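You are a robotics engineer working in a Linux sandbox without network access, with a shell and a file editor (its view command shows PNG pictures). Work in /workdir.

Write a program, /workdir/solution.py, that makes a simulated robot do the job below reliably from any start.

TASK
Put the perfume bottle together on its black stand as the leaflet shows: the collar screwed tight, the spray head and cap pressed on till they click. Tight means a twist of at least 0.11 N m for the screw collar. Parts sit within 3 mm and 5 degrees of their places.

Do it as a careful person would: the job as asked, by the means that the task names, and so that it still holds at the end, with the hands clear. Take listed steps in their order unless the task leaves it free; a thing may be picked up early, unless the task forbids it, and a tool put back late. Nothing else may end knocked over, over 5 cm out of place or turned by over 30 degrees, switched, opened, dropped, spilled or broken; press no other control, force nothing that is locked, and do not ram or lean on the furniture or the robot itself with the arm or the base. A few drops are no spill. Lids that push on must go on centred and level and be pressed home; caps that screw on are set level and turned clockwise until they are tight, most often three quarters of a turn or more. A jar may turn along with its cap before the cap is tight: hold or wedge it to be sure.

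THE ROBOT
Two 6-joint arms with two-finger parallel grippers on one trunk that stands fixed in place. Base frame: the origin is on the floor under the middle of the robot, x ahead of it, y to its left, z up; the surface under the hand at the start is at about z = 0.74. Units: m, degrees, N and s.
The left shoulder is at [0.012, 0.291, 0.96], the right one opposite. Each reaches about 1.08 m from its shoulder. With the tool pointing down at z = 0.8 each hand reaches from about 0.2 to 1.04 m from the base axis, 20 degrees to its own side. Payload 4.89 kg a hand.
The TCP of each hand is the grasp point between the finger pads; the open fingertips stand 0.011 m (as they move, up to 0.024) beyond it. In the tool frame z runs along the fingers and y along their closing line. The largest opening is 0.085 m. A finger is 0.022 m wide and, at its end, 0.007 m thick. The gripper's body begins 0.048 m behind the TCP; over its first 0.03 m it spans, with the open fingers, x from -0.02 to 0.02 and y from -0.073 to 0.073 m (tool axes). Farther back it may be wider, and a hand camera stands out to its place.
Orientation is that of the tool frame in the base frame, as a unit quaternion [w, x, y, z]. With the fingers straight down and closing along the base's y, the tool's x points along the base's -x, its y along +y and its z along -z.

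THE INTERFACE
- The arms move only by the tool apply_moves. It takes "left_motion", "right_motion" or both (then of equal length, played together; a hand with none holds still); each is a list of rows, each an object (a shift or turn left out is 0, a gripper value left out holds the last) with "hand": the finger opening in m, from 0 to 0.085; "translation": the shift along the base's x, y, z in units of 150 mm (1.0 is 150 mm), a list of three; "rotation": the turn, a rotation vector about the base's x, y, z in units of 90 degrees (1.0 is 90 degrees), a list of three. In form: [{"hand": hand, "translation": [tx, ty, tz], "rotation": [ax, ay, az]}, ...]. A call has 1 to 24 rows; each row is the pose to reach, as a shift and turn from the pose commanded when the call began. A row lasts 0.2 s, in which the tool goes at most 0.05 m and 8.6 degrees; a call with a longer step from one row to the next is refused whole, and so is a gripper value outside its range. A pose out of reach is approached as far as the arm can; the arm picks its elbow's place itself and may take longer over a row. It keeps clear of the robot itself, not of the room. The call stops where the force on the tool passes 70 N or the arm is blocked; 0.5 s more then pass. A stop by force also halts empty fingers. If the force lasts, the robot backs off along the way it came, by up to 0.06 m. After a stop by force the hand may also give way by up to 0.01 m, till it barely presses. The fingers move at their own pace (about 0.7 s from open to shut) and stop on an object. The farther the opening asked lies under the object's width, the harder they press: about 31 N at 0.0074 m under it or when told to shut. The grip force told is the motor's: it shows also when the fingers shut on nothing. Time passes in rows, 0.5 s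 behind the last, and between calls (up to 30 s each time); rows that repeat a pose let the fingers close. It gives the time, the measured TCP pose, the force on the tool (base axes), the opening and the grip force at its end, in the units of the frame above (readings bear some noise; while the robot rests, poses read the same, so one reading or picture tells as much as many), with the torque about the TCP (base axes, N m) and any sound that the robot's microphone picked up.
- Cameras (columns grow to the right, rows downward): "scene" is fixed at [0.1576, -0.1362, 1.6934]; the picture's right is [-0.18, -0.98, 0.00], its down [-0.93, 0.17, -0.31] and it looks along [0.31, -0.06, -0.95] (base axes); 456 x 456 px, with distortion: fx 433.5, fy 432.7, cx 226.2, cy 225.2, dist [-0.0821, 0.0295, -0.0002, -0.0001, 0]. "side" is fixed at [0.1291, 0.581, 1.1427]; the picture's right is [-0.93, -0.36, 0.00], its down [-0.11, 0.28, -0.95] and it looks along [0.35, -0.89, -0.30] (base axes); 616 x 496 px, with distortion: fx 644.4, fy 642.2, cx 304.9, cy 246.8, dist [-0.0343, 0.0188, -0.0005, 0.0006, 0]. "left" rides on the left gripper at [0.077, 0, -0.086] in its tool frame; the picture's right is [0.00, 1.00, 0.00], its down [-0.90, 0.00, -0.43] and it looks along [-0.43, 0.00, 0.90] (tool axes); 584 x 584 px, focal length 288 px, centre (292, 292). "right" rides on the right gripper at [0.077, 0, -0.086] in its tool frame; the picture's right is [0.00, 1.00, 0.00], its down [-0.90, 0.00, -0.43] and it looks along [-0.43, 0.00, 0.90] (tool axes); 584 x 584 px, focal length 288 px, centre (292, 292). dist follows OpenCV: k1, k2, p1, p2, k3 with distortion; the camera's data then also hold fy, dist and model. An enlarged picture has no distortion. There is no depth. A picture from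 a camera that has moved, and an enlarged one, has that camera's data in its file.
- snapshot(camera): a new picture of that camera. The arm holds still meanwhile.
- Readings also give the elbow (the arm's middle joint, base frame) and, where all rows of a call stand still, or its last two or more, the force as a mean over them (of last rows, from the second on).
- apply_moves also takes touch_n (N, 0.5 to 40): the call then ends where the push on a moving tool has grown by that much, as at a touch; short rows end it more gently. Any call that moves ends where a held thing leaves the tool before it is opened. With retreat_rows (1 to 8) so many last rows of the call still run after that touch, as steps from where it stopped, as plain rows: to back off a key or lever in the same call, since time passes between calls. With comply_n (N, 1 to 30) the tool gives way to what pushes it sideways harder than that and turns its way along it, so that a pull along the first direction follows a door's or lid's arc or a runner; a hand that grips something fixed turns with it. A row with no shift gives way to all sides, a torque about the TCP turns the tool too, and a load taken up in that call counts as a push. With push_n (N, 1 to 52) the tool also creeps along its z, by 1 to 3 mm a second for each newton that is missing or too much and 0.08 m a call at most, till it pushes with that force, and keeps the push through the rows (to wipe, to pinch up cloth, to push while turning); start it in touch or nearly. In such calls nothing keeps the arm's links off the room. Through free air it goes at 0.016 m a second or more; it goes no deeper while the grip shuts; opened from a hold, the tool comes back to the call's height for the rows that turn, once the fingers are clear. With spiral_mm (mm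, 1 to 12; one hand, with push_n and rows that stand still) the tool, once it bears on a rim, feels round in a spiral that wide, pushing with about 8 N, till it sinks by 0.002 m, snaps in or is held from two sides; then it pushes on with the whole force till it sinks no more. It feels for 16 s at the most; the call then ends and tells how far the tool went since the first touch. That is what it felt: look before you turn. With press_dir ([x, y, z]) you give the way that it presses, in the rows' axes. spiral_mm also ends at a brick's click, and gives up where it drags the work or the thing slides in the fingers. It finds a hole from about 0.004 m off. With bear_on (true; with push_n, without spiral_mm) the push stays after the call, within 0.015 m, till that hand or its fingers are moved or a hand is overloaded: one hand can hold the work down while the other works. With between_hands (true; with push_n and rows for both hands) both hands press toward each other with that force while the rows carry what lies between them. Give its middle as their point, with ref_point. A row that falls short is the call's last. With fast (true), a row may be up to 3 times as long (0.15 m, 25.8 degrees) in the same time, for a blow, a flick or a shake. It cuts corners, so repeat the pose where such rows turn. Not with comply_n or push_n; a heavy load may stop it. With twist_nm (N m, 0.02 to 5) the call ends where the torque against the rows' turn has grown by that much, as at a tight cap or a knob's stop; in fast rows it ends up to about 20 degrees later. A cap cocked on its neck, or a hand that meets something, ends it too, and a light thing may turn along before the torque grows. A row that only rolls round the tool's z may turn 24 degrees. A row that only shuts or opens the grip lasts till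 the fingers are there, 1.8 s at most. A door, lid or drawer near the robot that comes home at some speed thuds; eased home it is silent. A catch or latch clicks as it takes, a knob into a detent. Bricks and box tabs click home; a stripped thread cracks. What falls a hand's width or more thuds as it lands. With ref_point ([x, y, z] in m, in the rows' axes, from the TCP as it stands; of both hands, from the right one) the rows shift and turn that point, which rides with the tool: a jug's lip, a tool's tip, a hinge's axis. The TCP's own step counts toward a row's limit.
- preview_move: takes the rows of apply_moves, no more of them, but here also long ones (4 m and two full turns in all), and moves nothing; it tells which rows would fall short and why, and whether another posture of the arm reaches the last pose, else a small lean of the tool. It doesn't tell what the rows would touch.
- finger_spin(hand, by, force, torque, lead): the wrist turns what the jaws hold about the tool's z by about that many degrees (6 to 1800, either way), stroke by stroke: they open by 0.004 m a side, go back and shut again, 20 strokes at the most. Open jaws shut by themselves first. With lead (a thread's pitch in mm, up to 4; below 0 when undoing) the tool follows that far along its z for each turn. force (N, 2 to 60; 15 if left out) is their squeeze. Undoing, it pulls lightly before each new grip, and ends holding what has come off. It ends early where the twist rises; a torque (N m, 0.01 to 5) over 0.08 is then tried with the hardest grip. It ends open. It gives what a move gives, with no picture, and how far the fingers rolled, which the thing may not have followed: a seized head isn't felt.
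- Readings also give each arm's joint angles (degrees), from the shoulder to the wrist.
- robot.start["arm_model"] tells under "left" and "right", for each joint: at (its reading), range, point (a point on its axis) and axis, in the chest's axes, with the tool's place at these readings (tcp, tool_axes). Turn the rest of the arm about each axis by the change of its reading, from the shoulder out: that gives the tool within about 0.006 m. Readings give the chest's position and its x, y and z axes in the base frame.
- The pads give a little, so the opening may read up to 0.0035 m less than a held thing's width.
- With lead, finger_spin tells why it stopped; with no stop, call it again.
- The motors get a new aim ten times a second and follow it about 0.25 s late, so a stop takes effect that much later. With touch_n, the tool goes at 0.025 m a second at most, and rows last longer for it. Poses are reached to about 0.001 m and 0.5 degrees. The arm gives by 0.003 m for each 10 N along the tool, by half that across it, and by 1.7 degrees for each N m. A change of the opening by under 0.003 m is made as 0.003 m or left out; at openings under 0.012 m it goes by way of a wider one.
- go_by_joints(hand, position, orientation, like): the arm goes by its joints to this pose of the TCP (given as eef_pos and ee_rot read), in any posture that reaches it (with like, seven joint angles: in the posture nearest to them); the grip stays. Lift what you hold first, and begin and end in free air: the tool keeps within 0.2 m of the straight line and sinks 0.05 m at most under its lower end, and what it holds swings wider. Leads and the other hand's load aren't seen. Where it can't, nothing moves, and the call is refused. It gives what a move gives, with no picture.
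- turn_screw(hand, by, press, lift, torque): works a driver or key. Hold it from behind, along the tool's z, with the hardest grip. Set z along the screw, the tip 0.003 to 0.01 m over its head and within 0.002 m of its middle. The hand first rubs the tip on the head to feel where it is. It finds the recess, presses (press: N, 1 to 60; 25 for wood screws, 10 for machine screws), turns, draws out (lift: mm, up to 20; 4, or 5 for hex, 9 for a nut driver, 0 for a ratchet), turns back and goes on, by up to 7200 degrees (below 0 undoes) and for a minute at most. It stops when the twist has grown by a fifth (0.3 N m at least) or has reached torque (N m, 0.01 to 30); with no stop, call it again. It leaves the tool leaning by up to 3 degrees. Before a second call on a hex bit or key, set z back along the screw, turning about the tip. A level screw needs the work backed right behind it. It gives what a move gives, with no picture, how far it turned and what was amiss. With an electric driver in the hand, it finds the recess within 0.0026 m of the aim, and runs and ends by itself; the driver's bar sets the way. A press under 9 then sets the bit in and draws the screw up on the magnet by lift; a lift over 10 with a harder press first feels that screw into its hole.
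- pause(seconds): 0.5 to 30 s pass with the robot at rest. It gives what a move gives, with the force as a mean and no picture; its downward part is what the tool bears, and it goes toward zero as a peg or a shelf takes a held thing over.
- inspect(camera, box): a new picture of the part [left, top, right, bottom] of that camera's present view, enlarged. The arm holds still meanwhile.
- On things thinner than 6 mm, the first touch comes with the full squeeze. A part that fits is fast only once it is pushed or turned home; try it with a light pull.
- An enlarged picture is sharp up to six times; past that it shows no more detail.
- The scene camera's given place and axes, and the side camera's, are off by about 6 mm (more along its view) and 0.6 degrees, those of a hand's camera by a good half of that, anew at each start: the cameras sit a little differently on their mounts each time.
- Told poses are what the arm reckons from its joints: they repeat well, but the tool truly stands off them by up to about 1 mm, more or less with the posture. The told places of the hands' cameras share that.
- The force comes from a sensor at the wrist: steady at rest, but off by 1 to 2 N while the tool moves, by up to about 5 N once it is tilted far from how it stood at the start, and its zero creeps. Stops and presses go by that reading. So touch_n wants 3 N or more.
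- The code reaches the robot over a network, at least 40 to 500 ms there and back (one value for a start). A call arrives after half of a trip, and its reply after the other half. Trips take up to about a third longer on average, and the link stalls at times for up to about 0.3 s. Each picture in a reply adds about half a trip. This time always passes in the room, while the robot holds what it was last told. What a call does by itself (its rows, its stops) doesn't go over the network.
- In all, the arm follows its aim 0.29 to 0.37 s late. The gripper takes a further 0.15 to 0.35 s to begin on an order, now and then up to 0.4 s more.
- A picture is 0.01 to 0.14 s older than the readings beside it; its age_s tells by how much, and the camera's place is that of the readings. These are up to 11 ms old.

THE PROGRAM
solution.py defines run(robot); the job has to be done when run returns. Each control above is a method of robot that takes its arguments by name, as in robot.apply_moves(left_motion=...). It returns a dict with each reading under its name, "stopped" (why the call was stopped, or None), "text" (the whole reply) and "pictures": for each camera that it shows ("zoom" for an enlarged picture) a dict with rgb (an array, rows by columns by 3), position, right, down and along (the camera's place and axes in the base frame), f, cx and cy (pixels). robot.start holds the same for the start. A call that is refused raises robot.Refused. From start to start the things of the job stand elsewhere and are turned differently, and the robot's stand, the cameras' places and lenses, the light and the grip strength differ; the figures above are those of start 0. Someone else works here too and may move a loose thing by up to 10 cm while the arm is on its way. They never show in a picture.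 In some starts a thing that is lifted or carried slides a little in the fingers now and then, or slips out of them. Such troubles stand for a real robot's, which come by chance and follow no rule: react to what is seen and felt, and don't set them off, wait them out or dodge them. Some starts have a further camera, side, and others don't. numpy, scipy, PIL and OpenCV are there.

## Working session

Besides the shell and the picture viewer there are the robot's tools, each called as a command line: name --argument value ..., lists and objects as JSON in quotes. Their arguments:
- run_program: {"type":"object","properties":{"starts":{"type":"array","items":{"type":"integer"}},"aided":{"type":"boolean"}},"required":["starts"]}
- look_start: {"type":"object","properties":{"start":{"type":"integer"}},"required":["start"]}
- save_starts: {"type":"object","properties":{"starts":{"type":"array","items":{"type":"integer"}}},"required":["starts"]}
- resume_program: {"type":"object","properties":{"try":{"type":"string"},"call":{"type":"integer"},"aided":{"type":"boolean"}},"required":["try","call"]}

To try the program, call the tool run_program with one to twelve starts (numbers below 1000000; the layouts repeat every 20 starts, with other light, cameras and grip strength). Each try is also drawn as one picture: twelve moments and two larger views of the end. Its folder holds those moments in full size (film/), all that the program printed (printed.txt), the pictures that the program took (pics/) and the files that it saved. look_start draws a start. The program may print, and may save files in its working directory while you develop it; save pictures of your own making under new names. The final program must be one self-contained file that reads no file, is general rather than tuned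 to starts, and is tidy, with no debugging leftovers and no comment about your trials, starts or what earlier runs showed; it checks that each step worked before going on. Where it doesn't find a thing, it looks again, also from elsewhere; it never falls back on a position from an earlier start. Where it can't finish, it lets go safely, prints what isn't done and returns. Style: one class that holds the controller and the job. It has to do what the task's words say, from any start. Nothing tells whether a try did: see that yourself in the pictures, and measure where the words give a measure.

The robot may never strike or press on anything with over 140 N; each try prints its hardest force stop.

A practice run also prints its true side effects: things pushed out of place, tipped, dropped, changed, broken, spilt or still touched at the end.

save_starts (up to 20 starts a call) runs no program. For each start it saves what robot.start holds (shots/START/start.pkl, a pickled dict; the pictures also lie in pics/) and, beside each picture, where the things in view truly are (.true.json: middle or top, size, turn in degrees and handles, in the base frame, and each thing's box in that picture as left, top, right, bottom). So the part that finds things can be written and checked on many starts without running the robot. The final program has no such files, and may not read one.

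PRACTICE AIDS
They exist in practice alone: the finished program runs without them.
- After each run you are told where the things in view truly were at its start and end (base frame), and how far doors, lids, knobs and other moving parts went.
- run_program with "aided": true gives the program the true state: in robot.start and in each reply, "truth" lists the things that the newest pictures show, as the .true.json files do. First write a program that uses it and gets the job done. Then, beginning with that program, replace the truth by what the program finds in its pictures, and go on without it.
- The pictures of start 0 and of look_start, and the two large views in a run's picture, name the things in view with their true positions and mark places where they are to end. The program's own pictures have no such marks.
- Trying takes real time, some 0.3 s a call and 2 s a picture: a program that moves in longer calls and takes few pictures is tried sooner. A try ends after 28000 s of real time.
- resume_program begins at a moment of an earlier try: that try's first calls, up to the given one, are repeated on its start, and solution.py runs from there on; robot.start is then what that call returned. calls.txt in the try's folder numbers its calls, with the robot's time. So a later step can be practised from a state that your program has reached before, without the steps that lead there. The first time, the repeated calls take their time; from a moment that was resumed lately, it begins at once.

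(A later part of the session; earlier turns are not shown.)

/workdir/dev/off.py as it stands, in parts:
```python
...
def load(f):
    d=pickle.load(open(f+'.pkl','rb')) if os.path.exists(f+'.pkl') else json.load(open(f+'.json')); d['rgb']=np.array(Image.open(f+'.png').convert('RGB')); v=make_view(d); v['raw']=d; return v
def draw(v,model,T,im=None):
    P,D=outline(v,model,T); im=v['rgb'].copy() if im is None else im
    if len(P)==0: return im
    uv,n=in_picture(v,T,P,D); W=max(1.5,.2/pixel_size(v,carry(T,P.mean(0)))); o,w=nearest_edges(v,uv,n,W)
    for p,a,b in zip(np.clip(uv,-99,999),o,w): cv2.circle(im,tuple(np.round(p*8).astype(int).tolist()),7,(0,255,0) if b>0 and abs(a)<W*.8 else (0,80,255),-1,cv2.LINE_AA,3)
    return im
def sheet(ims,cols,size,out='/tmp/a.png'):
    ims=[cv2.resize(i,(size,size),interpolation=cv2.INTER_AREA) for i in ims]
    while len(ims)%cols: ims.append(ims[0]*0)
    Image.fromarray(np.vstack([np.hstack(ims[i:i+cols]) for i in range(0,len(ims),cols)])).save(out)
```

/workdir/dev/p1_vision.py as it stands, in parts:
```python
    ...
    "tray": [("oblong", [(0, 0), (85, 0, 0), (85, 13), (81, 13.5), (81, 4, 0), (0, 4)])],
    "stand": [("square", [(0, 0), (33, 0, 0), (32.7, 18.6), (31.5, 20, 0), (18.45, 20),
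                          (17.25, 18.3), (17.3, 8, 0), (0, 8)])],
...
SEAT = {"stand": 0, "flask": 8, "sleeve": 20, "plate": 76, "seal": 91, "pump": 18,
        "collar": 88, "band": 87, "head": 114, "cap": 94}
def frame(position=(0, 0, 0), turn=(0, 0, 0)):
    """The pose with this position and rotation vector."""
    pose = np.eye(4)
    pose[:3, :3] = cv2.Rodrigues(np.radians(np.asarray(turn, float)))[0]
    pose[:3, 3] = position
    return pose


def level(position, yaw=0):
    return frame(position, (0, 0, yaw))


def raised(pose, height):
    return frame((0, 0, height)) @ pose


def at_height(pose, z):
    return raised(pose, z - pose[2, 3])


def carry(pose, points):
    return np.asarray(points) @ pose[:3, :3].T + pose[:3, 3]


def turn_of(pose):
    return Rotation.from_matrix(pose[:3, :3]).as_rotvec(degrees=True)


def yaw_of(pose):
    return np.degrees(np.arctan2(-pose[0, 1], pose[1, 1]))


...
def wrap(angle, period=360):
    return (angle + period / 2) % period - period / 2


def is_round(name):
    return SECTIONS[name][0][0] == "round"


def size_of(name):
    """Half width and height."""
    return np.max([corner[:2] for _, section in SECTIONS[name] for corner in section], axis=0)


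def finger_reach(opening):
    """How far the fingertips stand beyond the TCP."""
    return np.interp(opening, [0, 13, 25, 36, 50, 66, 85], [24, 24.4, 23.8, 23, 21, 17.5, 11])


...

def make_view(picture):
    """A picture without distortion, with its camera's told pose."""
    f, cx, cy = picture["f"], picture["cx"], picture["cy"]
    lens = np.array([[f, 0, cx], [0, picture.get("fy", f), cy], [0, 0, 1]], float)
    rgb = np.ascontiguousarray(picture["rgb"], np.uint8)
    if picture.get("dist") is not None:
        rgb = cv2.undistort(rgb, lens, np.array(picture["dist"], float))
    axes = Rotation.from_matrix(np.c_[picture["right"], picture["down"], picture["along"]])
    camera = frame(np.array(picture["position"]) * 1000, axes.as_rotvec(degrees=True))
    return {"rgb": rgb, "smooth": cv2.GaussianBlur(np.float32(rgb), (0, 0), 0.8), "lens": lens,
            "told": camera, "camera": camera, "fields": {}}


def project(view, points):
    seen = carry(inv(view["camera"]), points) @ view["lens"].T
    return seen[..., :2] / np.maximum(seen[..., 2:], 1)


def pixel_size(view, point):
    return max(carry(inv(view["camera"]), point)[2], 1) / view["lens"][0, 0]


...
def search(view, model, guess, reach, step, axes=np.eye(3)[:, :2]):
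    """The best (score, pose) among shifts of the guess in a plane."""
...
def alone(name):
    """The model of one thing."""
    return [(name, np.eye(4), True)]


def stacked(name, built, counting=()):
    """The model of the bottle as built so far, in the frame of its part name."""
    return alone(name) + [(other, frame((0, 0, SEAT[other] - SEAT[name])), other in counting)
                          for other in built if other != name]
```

View /tmp/b.png

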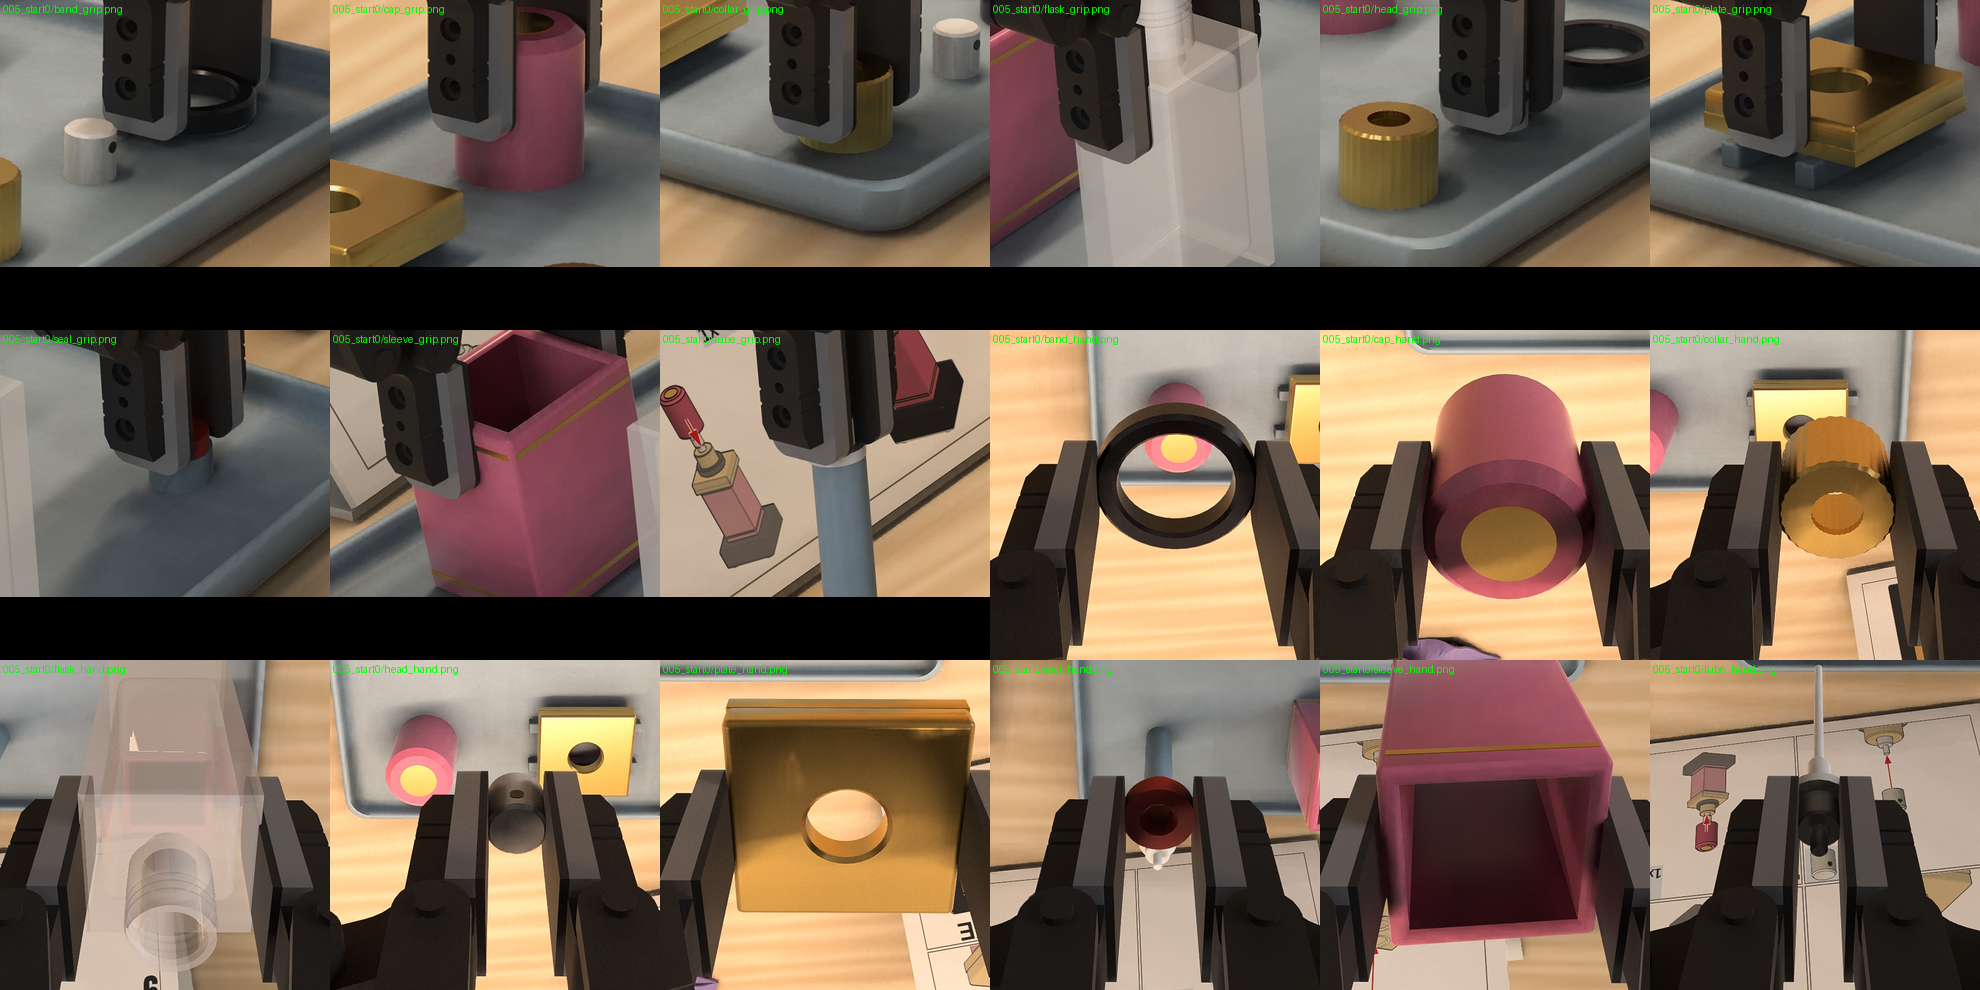

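```bash
cd /workdir/dev; python - <<'E'
s=open('p1_vision.py').read()
s=s.replace('''    "stand": [("square", [(0, 0), (33''','''    "holder": [("round", [(3.5, 0, 0), (7.7, 0), (7.7, 90), (3.5, 90, 0)])],
    "stand": [("square", [(0, 0), (33''')
s=s.replace('''def make_view(picture):
    """A picture without distortion, with its camera's told pose."""''','''def make_view(picture, table=0):
    """A picture without distortion, with its camera's told pose over the table."""''')
s=s.replace('''    camera = frame(np.array(picture["position"]) * 1000, axes.as_rotvec(degrees=True))
''','''    camera = frame(np.array(picture["position"]) * 1000 - (0, 0, table),
                   axes.as_rotvec(degrees=True))
''')
open('p1_vision.py','w').write(s)
E
cat > p2_ctrl.py <<'E'


HANDS = {"left": 1, "right": -1}

# For each part: the hand, its foot's height where it waits in the tray, the fingertips'
# height over its foot, and the part that it goes onto.
STEPS = {"flask": ("left", 4, 42, "stand"), "sleeve": ("left", 4, 30, "flask"),
         "plate": ("right", 11, 1.5, "flask"), "seal": ("left", 7, 7, "flask"),
         "pump": ("left", 10, 88, "seal"), "collar": ("right", 4, 4, "pump"),
         "band": ("right", 4, 1.5, "collar"), "head": ("right", 4, 2, "pump"),
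         "cap": ("right", 4, 14, "collar")}


class BottleAssembler:
    def __init__(self, robot):
        self.robot = robot
        self.state = robot.start
        self.table = dict.fromkeys(HANDS, 740.0)
        self.mount = dict.fromkeys(HANDS, np.eye(4))
        self.load = dict.fromkeys(HANDS)
        self.trays = {}
        self.places = {}
        self.built = ["stand"]

    # Motion

    def pose(self, hand):
        w, x, y, z = self.state[hand + "_ee_rot"]
        turn = Rotation.from_quat([x, y, z, w]) * Rotation.from_quat([0, 1, 0, 0])
        position = np.array(self.state[hand + "_eef_pos"]) * 1000 - (0, 0, self.table[hand])
        return frame(position, turn.as_rotvec(degrees=True))

    def opening(self, hand):
        return self.state[hand + "_opening"] * 1000

    def call(self, control, **arguments):
        reply = getattr(self.robot, control)(**arguments)
        self.state = {**self.state, **reply}
        return reply

    def move(self, hand, *targets, opening=None, step=45, **options):
        """Goes through the targets and tells whether it got there without a stop."""
        path = [self.pose(hand)]
        for target in targets:
            start = path[-1]
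            shift, turn = target[:3, 3] - start[:3, 3], turn_of(inv(start) @ target)
            count = int(max(norm(shift) / step, norm(turn) / 7.5)) + 1
            path += [frame(shift * share) @ start @ frame(turn=turn * share)
                     for share in np.arange(1, count + 1) / count]
        for first in range(1, len(path), 22):
            now = self.pose(hand)
            rows = [{"translation": ((pose - now)[:3, 3] / 150).tolist(),
                     "rotation": (turn_of(pose @ inv(now)) / 90).tolist()}
                    for pose in path[first:first + 22]]
            if opening is not None:
                rows[0]["hand"] = min(opening, 85) / 1000
            if self.call("apply_moves", **{hand + "_motion": rows}, **options)["stopped"]:
                return False
        return True

    def grip(self, hand, opening):
        self.call("apply_moves", **{hand + "_motion": [{"hand": min(opening, 85) / 1000}]})

    def travel(self, hand, target, opening=None):
        """Goes to the target by way of a height that clears the work."""
        now = self.pose(hand)
        if norm((target - now)[:2, 3]) < 5:
            return self.move(hand, target, opening=opening)
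        below = -self.load[hand][1][2, 3] if self.load[hand] else 24
        height = max(145 + below, now[2, 3], target[2, 3])
        return self.move(hand, at_height(now, height), at_height(target, height), target,
                         opening=opening)

    def park(self, hand):
        x, y = self.places["stand"][:2, 3]
        spot = level((x - 50, y + HANDS[hand] * 340, 250))
        if norm((spot - self.pose(hand))[:3, 3]) > 20:
            self.travel(hand, spot)

    # Seeing

    def look(self, hand, points, margin):
        """An enlarged view of these points from the hand's camera."""
        lens = make_view(self.robot.start["pictures"][hand])["lens"]
        camera = self.pose(hand) @ self.camera_in_hand[hand] @ self.mount[hand]
        wide = {"camera": camera, "lens": lens}
        pixels = project(wide, points)
        spare = margin / min(pixel_size(wide, point) for point in points)
        low, high = np.clip((pixels.min(0) - spare, pixels.max(0) + spare), 0, 584)
        half = max(40, (high - low).max() / 2)
        middle = np.clip((low + high) / 2, half, 584 - half)
        box = [int(edge) for edge in (*(middle - half), *(middle + half))]
        picture = self.call("inspect", camera=hand, box=box)["pictures"]["zoom"]
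        view = make_view(picture, self.table[hand])
        view.update(camera=view["told"] @ self.mount[hand], hand=self.pose(hand),
                    opening=self.opening(hand), load=self.load[hand])
        return view

    def match(self, view, model, guess, reach, yaws=(0,), slack=None):
        step = max(0.4, reach / 60)
        _, pose = max((search(view, model, guess @ level((0, 0, 0), yaw), reach, step)
                       for yaw in yaws), key=lambda found: found[0])
        turns = not all(is_round(name) for name, _, counts in model if counts)
        return fit(view, model, pose, slack or (3, 3, 0.01, 0.01, 0.01, 5 if turns else 0.01),
                   start=2 * step)

    def survey_table(self):
        view = make_view(self.robot.start["pictures"]["scene"], 740)
        for hand, side in HANDS.items():
            self.trays[hand] = self.match(view, alone("tray"), level((550, side * 340 - 40, 0)),
                                          330, range(-180, 0, 4))[1]
        middle = sum(tray[:3, 3] for tray in self.trays.values()) / 2
        self.places["stand"] = self.match(view, alone("stand"), level(middle), 100,
                                          range(-45, 45, 5))[1]

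    def calibrate(self, hand):
        stand = self.places["stand"]
        yaw = yaw_of(stand)
        sightings = []
        for turn, ahead, aside, height in ((0, 40, 0, 170), (0, 0, 0, 65), (70, 0, 0, 65),
                                           (-70, 0, 0, 65), (0, 32, 0, 65)):
            target = level(stand[:3, 3], turn) @ frame((ahead, aside, height))
            (self.move if sightings else self.travel)(hand, target, opening=85)
            reach = 12 if sightings else 45
            view = self.look(hand, carry(stand, [(0, 0, 20)]), 45 + reach)
            score, stand = self.match(view, alone("stand"), stand, reach,
                                      (0,) if sightings else range(-9, 10, 3))
            sightings.append((view["told"], inv(view["camera"]) @ fit(
                view, alone("stand"), stand, (9, 9, 9, 1, 1, 3))[1]))
        corners = np.array(list(itertools.product((-25, 25), (-25, 25), [19])))

        def misfit(x):
            mount, place = frame(x[:3], x[3:6]), stand @ level((x[6], x[7], 0), x[8])
            errors = [x[:6] / (4, 4, 4, 0.5, 0.5, 0.5) * 0.15]
            for told, seen in sightings:
                a, b = carry(inv(told @ mount) @ place, corners), carry(seen, corners)
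                error = (a[:, :2] / a[:, 2:] - b[:, :2] / b[:, 2:]) * b[:, 2:]
                errors += [error.mean(0), 3 * (error - error.mean(0)).ravel()]
            return np.concatenate(errors)

        best = least_squares(misfit, np.zeros(9))
        x = best.x
        print("calib", hand, np.round(x, 2), np.round(best.fun[6:].reshape(-1, 10), 2))
        self.mount[hand] = frame(x[:3], x[3:6])
        stand = self.places["stand"] = stand @ level((x[6], x[7], 0), x[8])
        self.move(hand, raised(stand, 50), opening=40)
        self.grip(hand, 40)
        self.move(hand, raised(stand, 35), step=0.8, touch_n=3)
        error = self.pose(hand)[2, 3] - finger_reach(self.opening(hand)) - 20
        print("touch", error, self.state[hand + "_force"])
        self.move(hand, raised(stand, 60))

    def find(self, hand, name):
        _, rest, _, _ = STEPS[name]
        tray = self.trays[hand]
        self.travel(hand, level(tray[:3, 3] + (30, 0, 220)), opening=85)
        reach = 200 if name == "band" else 110
        model = alone(name) + [("holder", frame((0, 0, -6)), True)] * (name == "pump")
        view = self.look(hand, [tray[:3, 3]], reach + 30)
        score, pose = self.match(view, model, level(tray[:3, 3] + (0, 0, rest),
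                                                    wrap(yaw_of(tray), 90)), reach,
                                 (0,) if is_round(name) else range(-45, 45, 5))
        return model, pose

    def pick(self, hand, name):
        model, pose = self.find(hand, name)
        radius, height = size_of(name)
        width = 10 if name == "pump" else 2 * radius
        grasp = STEPS[name][2] + finger_reach(width)
        self.travel(hand, raised(pose, height + 40), opening=85)
        for _ in range(3):
            view = self.look(hand, carry(pose, [(0, 0, max(0, height - 70)), (0, 0, height)]),
                             1.4 * radius + 8)
            score, pose = self.match(view, model, pose, 8)
            if score > 0.45:
                break
            model, pose = self.find(hand, name)
            self.travel(hand, raised(pose, height + 40), opening=85)
        self.move(hand, raised(pose, height + 30), opening=width + 10)
        self.move(hand, raised(pose, grasp), touch_n=5)
        self.grip(hand, width + 3)
        self.grip(hand, 0)
        held = inv(self.pose(hand)) @ pose
        print("held", np.round(held[:3, 3], 2), np.round(turn_of(held), 2))
        self.load[hand] = name, frame(held[:3, 3] * (1, 0, 1), turn_of(held) * (0, 1, 0))
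        self.move(hand, raised(pose, grasp + (90 if name == "pump" else 10)), step=10)

    def put(self, hand, name):
        stand, onto = self.places["stand"], STEPS[name][3]
        top = max(SEAT[part] + size_of(part)[1] for part in self.built)
        held = self.load[hand][1]
        radius, height = size_of(name)
        self.travel(hand, stand @ frame((32, 0, top + 15)) @ inv(held))
        part = self.pose(hand) @ held
        view = self.look(hand, carry(part, [(0, 0, 0), (0, 0, height)]), 1.3 * radius + 5)
        pivot = self.pose(hand) @ frame((0, 0, -15))
        score, part = fit(view, alone(name), part, (1.5, 0.5, 0.4, 0.5, 2, 0.5), pivot, 1.5)
        held = inv(self.pose(hand)) @ part
        print("held", np.round(held[:3, 3], 2), np.round(turn_of(held), 2), score)
        self.load[hand] = name, held
        view = self.look(hand, carry(stand, [(0, 0, max(20, top - 30)), (0, 0, top)]),
                         45 if name == "flask" else 30)
        score, stand = self.match(view, stacked("stand", self.built, self.built), stand, 8)
        self.places["stand"] = stand
        score, below = fit(view, stacked(onto, self.built), raised(stand, SEAT[onto]),
                           (0.5, 0.5, 0.01, 0.01, 0.01, 1), start=0.5)
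        seat = raised(below, SEAT[name] - SEAT[onto]) @ inv(held)
        self.move(hand, raised(seat, top + 15 - SEAT[name]), raised(seat, top + 9 - SEAT[name]))
        self.move(hand, raised(seat, top + 3 - SEAT[name]), step=4)
        self.move(hand, raised(seat, -4), step=2, touch_n=6)
        print("seated", name, np.round((self.pose(hand) - seat)[:3, 3], 2))
        self.finish(hand, name, seat)
        self.grip(hand, self.opening(hand) + 10)
        self.load[hand] = None
        self.built.append(name)
        self.move(hand, raised(self.pose(hand), 60), step=20)

    def finish(self, hand, name, seat):
        pass

    def assemble(self):
        self.camera_in_hand = {hand: inv(self.pose(hand)) @ make_view(
            self.robot.start["pictures"][hand], 740)["told"] for hand in HANDS}
        self.survey_table()
        self.park("left")
        self.calibrate("right")
        self.park("right")
        self.calibrate("left")
        for name, (hand, *_) in STEPS.items():
            self.park("left" if hand == "right" else "right")
            self.pick(hand, name)
            self.put(hand, name)


def run(robot):
    BottleAssembler(robot).assemble()
E
cat > p3_debug.py <<'E'


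# ---- development only ----
import pickle as _pk, traceback as _tb
from PIL import Image as _Im
np.set_printoptions(suppress=True, linewidth=200)
_N={'perfume stand':'stand','glass flask':'flask','lacquer sleeve':'sleeve','square shoulder plate':'plate','neck seal':'seal','pump with its dip tube':'pump','neck band':'band','screw collar':'collar','spray head':'head','round perfume cap':'cap','bottle tray':'tray_l','trim tray':'tray_r','perfume leaflet':'leaflet'}
_G={'n':0,'T':{},'k':0}
def _truth(r):
    for t in r.get('truth') or []:
        n=_N.get(t['name'])
        if n:
            v=(round(t['centre'][0]*1000),round(t['centre'][1]*1000),round(t['foot_top_z'][0]*1000-740),round(t['foot_top_z'][1]*1000-740),round(t['yaw']),round(t['tilt']))
            if _G['T'].get(n)!=v: print('      TRUE',n,v)
            _G['T'][n]=v
_call=BottleAssembler.call
def _dcall(self,control,**a):
    r=_call(self,control,**a); _G['n']+=1
    h=a.get('hand') or a.get('camera') or ('left' if 'left_motion' in a else 'right')
    if control in('inspect','snapshot'):
        print(f"#{_G['n']} {control} {h}")
    else:
        if h not in HANDS: h='right'
        p=self.pose(h); o={k:v for k,v in a.items() if not k.endswith('motion') and k!='hand'}
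        extra=[l for l in r['text'].split('\n') if l and not l.startswith(('left_','right_','chest','t:','left joints','right joints','truth'))]
        print(f"#{_G['n']} {control[:5]} {h[0]} n{len(a.get(h+'_motion',[]))} t{r['t']}",np.round(p[:3,3],1),np.round(turn_of(p),1),'F',r[h+'_force'],'M',r[h+'_moment'],'o',round(r[h+'_opening']*1000,1),r[h+'_gripper_force'],o or '',' | '.join(extra)[:420])
    _truth(r)
    return r
BottleAssembler.call=_dcall
_move=BottleAssembler.move
def _dmove(self,hand,*t,**k):
    ok=_move(self,hand,*t,**k)
    if ok: print('      err',np.round((self.pose(hand)-t[-1])[:3,3],2),np.round(turn_of(self.pose(hand)@inv(t[-1])),2))
    return ok
BottleAssembler.move=_dmove
_fit=fit
def fit(view,model,pose,*a,**k):
    s,T=_fit(view,model,pose,*a,**k)
    print('   fit',model[0][0],len(model),round(s,2),np.round(T[:3,3],2),np.round(turn_of(T),2))
    if 'id' not in view: view['id']=_G['n']; view['fits']=[]
    view['fits'].append((model,pose,T,s,a,k))
    d={q:view[q] for q in view if q not in('smooth','fields','rgb')}; d['truth']=dict(_G['T'])
    if 'jpg' not in view: d['jpg']=view['jpg']=cv2.imencode('.jpg',view['rgb'],[cv2.IMWRITE_JPEG_QUALITY,97,cv2.IMWRITE_JPEG_SAMPLING_FACTOR,cv2.IMWRITE_JPEG_SAMPLING_FACTOR_444])[1]
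    _pk.dump(d,open(f"v{view['id']:03d}.pkl",'wb'))
    return s,T
_run=run
def run(robot):
    _truth(robot.start)
    try: _run(robot)
    except Exception: print(_tb.format_exc())
E
cat > show.py <<'E'
"""show.py RUNDIR cols size [ids...]: overlays of the last fit of each saved view"""
from off import *
def loadv(f):
    v=pickle.load(open(f,'rb')); v['rgb']=cv2.imdecode(v['jpg'],1); v['smooth']=cv2.GaussianBlur(np.float32(v['rgb']),(0,0),0.8); v['fields']={}; return v
if __name__=='__main__':
    d=glob.glob('/workdir/runs/'+sys.argv[1]+'*')[0]; ids=sys.argv[4:]
    fs=sorted(glob.glob(d+'/v*.pkl'))
    if len(ids)==1 and '-' in ids[0]:
        a,b=map(int,ids[0].split('-')); fs=[f for f in fs if a<=int(os.path.basename(f)[1:-4])<=b]
    elif ids: fs=[f'{d}/v{int(i):03d}.pkl' for i in ids]
    ims=[]
    for f in fs:
        v=loadv(f); m,_,T,s,*_=v['fits'][-1]; im=draw(v,m,T) if not os.environ.get('RAW') else v['rgb']
        cv2.putText(im,f"{v['id']} {m[0][0]} {s:.2f}",(5,30),0,1,(0,255,255),2); ims.append(im)
    sheet(ims,int(sys.argv[2]),int(sys.argv[3]))
E
cat > x1.py <<'E'
def _fin(self,hand,name,seat):
    if name=='collar':
        self.call('inspect',camera='right',box=[150,200,430,480])
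        raise RuntimeError('stop here')
BottleAssembler.finish=_fin
E
cat p1_vision.py p2_ctrl.py p3_debug.py x1.py > ../solution.py; cd ..; python -c "import solution"
```

```text
(no output)
```

run_program --starts '[0]' --aided true

```text
start 0: the program ran to its end; ended at 241 s after 158 calls; force stops 0; side effects: scent collar is still touched; picture: runs/008_start0/film.png
truly, at the start (base frame, m): perfume stand middle [0.501, -0.118, 0.75], turned -111.0 degrees; glass flask middle [0.484, 0.107, 0.788], turned -98.0 degrees; lacquer sleeve middle [0.561, 0.096, 0.774], turned -98.0 degrees; square shoulder plate middle [0.509, -0.331, 0.756], turned -104.0 degrees; neck seal middle [0.471, 0.013, 0.752], turned -98.0 degrees; pump with its dip tube middle [0.548, 0.002, 0.801], turned -98.0 degrees; neck band middle [0.408, -0.401, 0.747], turned -104.0 degrees; screw collar middle [0.432, -0.299, 0.754], turned -104.0 degrees; spray head middle [0.419, -0.352, 0.75], turned -104.0 degrees; round perfume cap middle [0.488, -0.414, 0.764], turned -104.0 degrees; bottle tray middle [0.516, 0.057, 0.787], turned -98.0 degrees; perfume leaflet middle [0.723, -0.124, 0.873], turned -90.0 degrees; trim tray middle [0.461, -0.358, 0.747], turned -104.0 degrees
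truly, at the end (base frame, m): perfume stand middle [0.501, -0.117, 0.75], turned -112.0 degrees; glass flask middle [0.501, -0.117, 0.792], turned -112.0 degrees; lacquer sleeve middle [0.502, -0.117, 0.79], turned -112.0 degrees; square shoulder plate middle [0.501, -0.117, 0.822], turned -113.0 degrees; neck seal middle [0.501, -0.117, 0.839], turned -114.0 degrees; pump with its dip tube middle [0.504, -0.118, 0.812], turned -114.0 degrees; neck band middle [0.408, -0.401, 0.747], turned -104.0 degrees; screw collar middle [0.503, -0.117, 0.857], turned -113.0 degrees; spray head middle [0.419, -0.352, 0.75], turned -104.0 degrees; round perfume cap middle [0.488, -0.414, 0.764], turned -104.0 degrees; bottle tray middle [0.516, 0.057, 0.787], turned -98.0 degrees; perfume leaflet middle [0.723, -0.124, 0.873], turned -90.0 degrees; trim tray middle [0.461, -0.358, 0.747], turned -104.0 degrees
0.1 -14.2] F [-0.5, 0.3, 0.4] M [-0.05, -0.08, 0.01] o 27.2 0.0  
#150 apply r n1 t231.2 [ 432.4 -300.    31.2] [ -0.3  -0.1 -14.2] F [-0.2, 0.3, 0.6] M [-0.08, -0.02, 0.02] o 24.9 30.8  
      TRUE collar (432, -300, 4, 23, -104, 0)
held [  0.19   0.3  -27.2 ] [0.33 0.16 0.  ]
#151 apply r n2 t232.3 [ 433.2 -300.1   42.1] [  0.2   0.  -14.4] F [-0.3, -0.1, -0.2] M [-0.01, -0.05, 0.0] o 24.9 31.2  
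      TRUE collar (433, -300, 14, 34, -104, 1)
      err [ 0.51 -0.18  0.28] [ 0.23 -0.03 -0.12]
#152 apply r n9 t234.9 [ 529.8 -129.8  162.7] [ -0.2   0.  -23.4] F [-0.5, -0.3, 0.4] M [0.02, -0.09, 0.01] o 24.9 30.4  
      TRUE collar (529, -130, 135, 155, -113, 0)
      err [-0.7   0.13  0.51] [-0.16  0.19  0.13]
#153 inspect right
   fit collar 1 0.58 [ 529.31 -130.38  134.91] [  0.05   1.72 -23.43]
held [ -0.24  -0.61 -27.79] [-0.07  1.73 -0.  ] 0.5764497011113365
#154 inspect right
   fit stand 6 0.53 [ 503.38 -118.15   -0.  ] [  0.     0.   -22.98]
   fit pump 6 0.72 [ 503.3  -118.16   18.  ] [  0.     0.   -22.98]
#155 apply r n2 t236.4 [ 503.5 -117.2  156.6] [ -0.1  -2.  -23. ] F [0.0, -0.2, 0.1] M [0.03, -0.01, 0.02] o 24.9 30.8  
      TRUE collar (503, -117, 128, 149, -113, 2)
      err [ 0.52  0.2  -0.19] [ 0.1  -0.27  0.02]
#156 apply r n2 t237.6 [ 503.2 -117.2  150.6] [ -0.1  -2.  -23. ] F [-0.3, -0.4, 0.0] M [0.04, -0.05, 0.03] o 24.9 30.6  
      TRUE collar (503, -117, 122, 143, -113, 2)
      err [ 0.22  0.2  -0.19] [ 0.1  -0.27  0.02]
#157 apply r n20 t240.4 [ 502.9 -117.7  135. ] [ -0.1  -1.4 -23. ] F [-0.5, -0.1, 0.1] M [-0.01, -0.07, 0.01] o 24.9 31.4 {'touch_n': 6} stopped in row 11 (right hand): the force on the tool changed by as much as was asked; the commanded pose now lies on the row's line, as far along as the tool got
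      TRUE seal (501, -117, 93, 106, -114, 6)
      TRUE pump (504, -118, 20, 124, -114, 6)
      TRUE collar (503, -118, 107, 127, -113, 1)
seated collar [-0.08 -0.3  19.21]
#158 inspect right
Traceback (most recent call last):
  File "solution.py", line 622, in run
    try: _run(robot)
         ~~~~^^^^^^^
  File "solution.py", line 573, in run
    BottleAssembler(robot).assemble()
    ~~~~~~~~~~~~~~~~~~~~~~~~~~~~~~~^^
  File "solution.py", line 569, in assemble
    self.put(hand, name)
    ~~~~~~~~^^^^^^^^^^^^
  File "solution.py", line 549, in put
    self.finish(hand, name, seat)
    ~~~~~~~~~~~^^^^^^^^^^^^^^^^^^
  File "solution.py", line 627, in _fin
    raise RuntimeError('stop here')
RuntimeError: stop here
```

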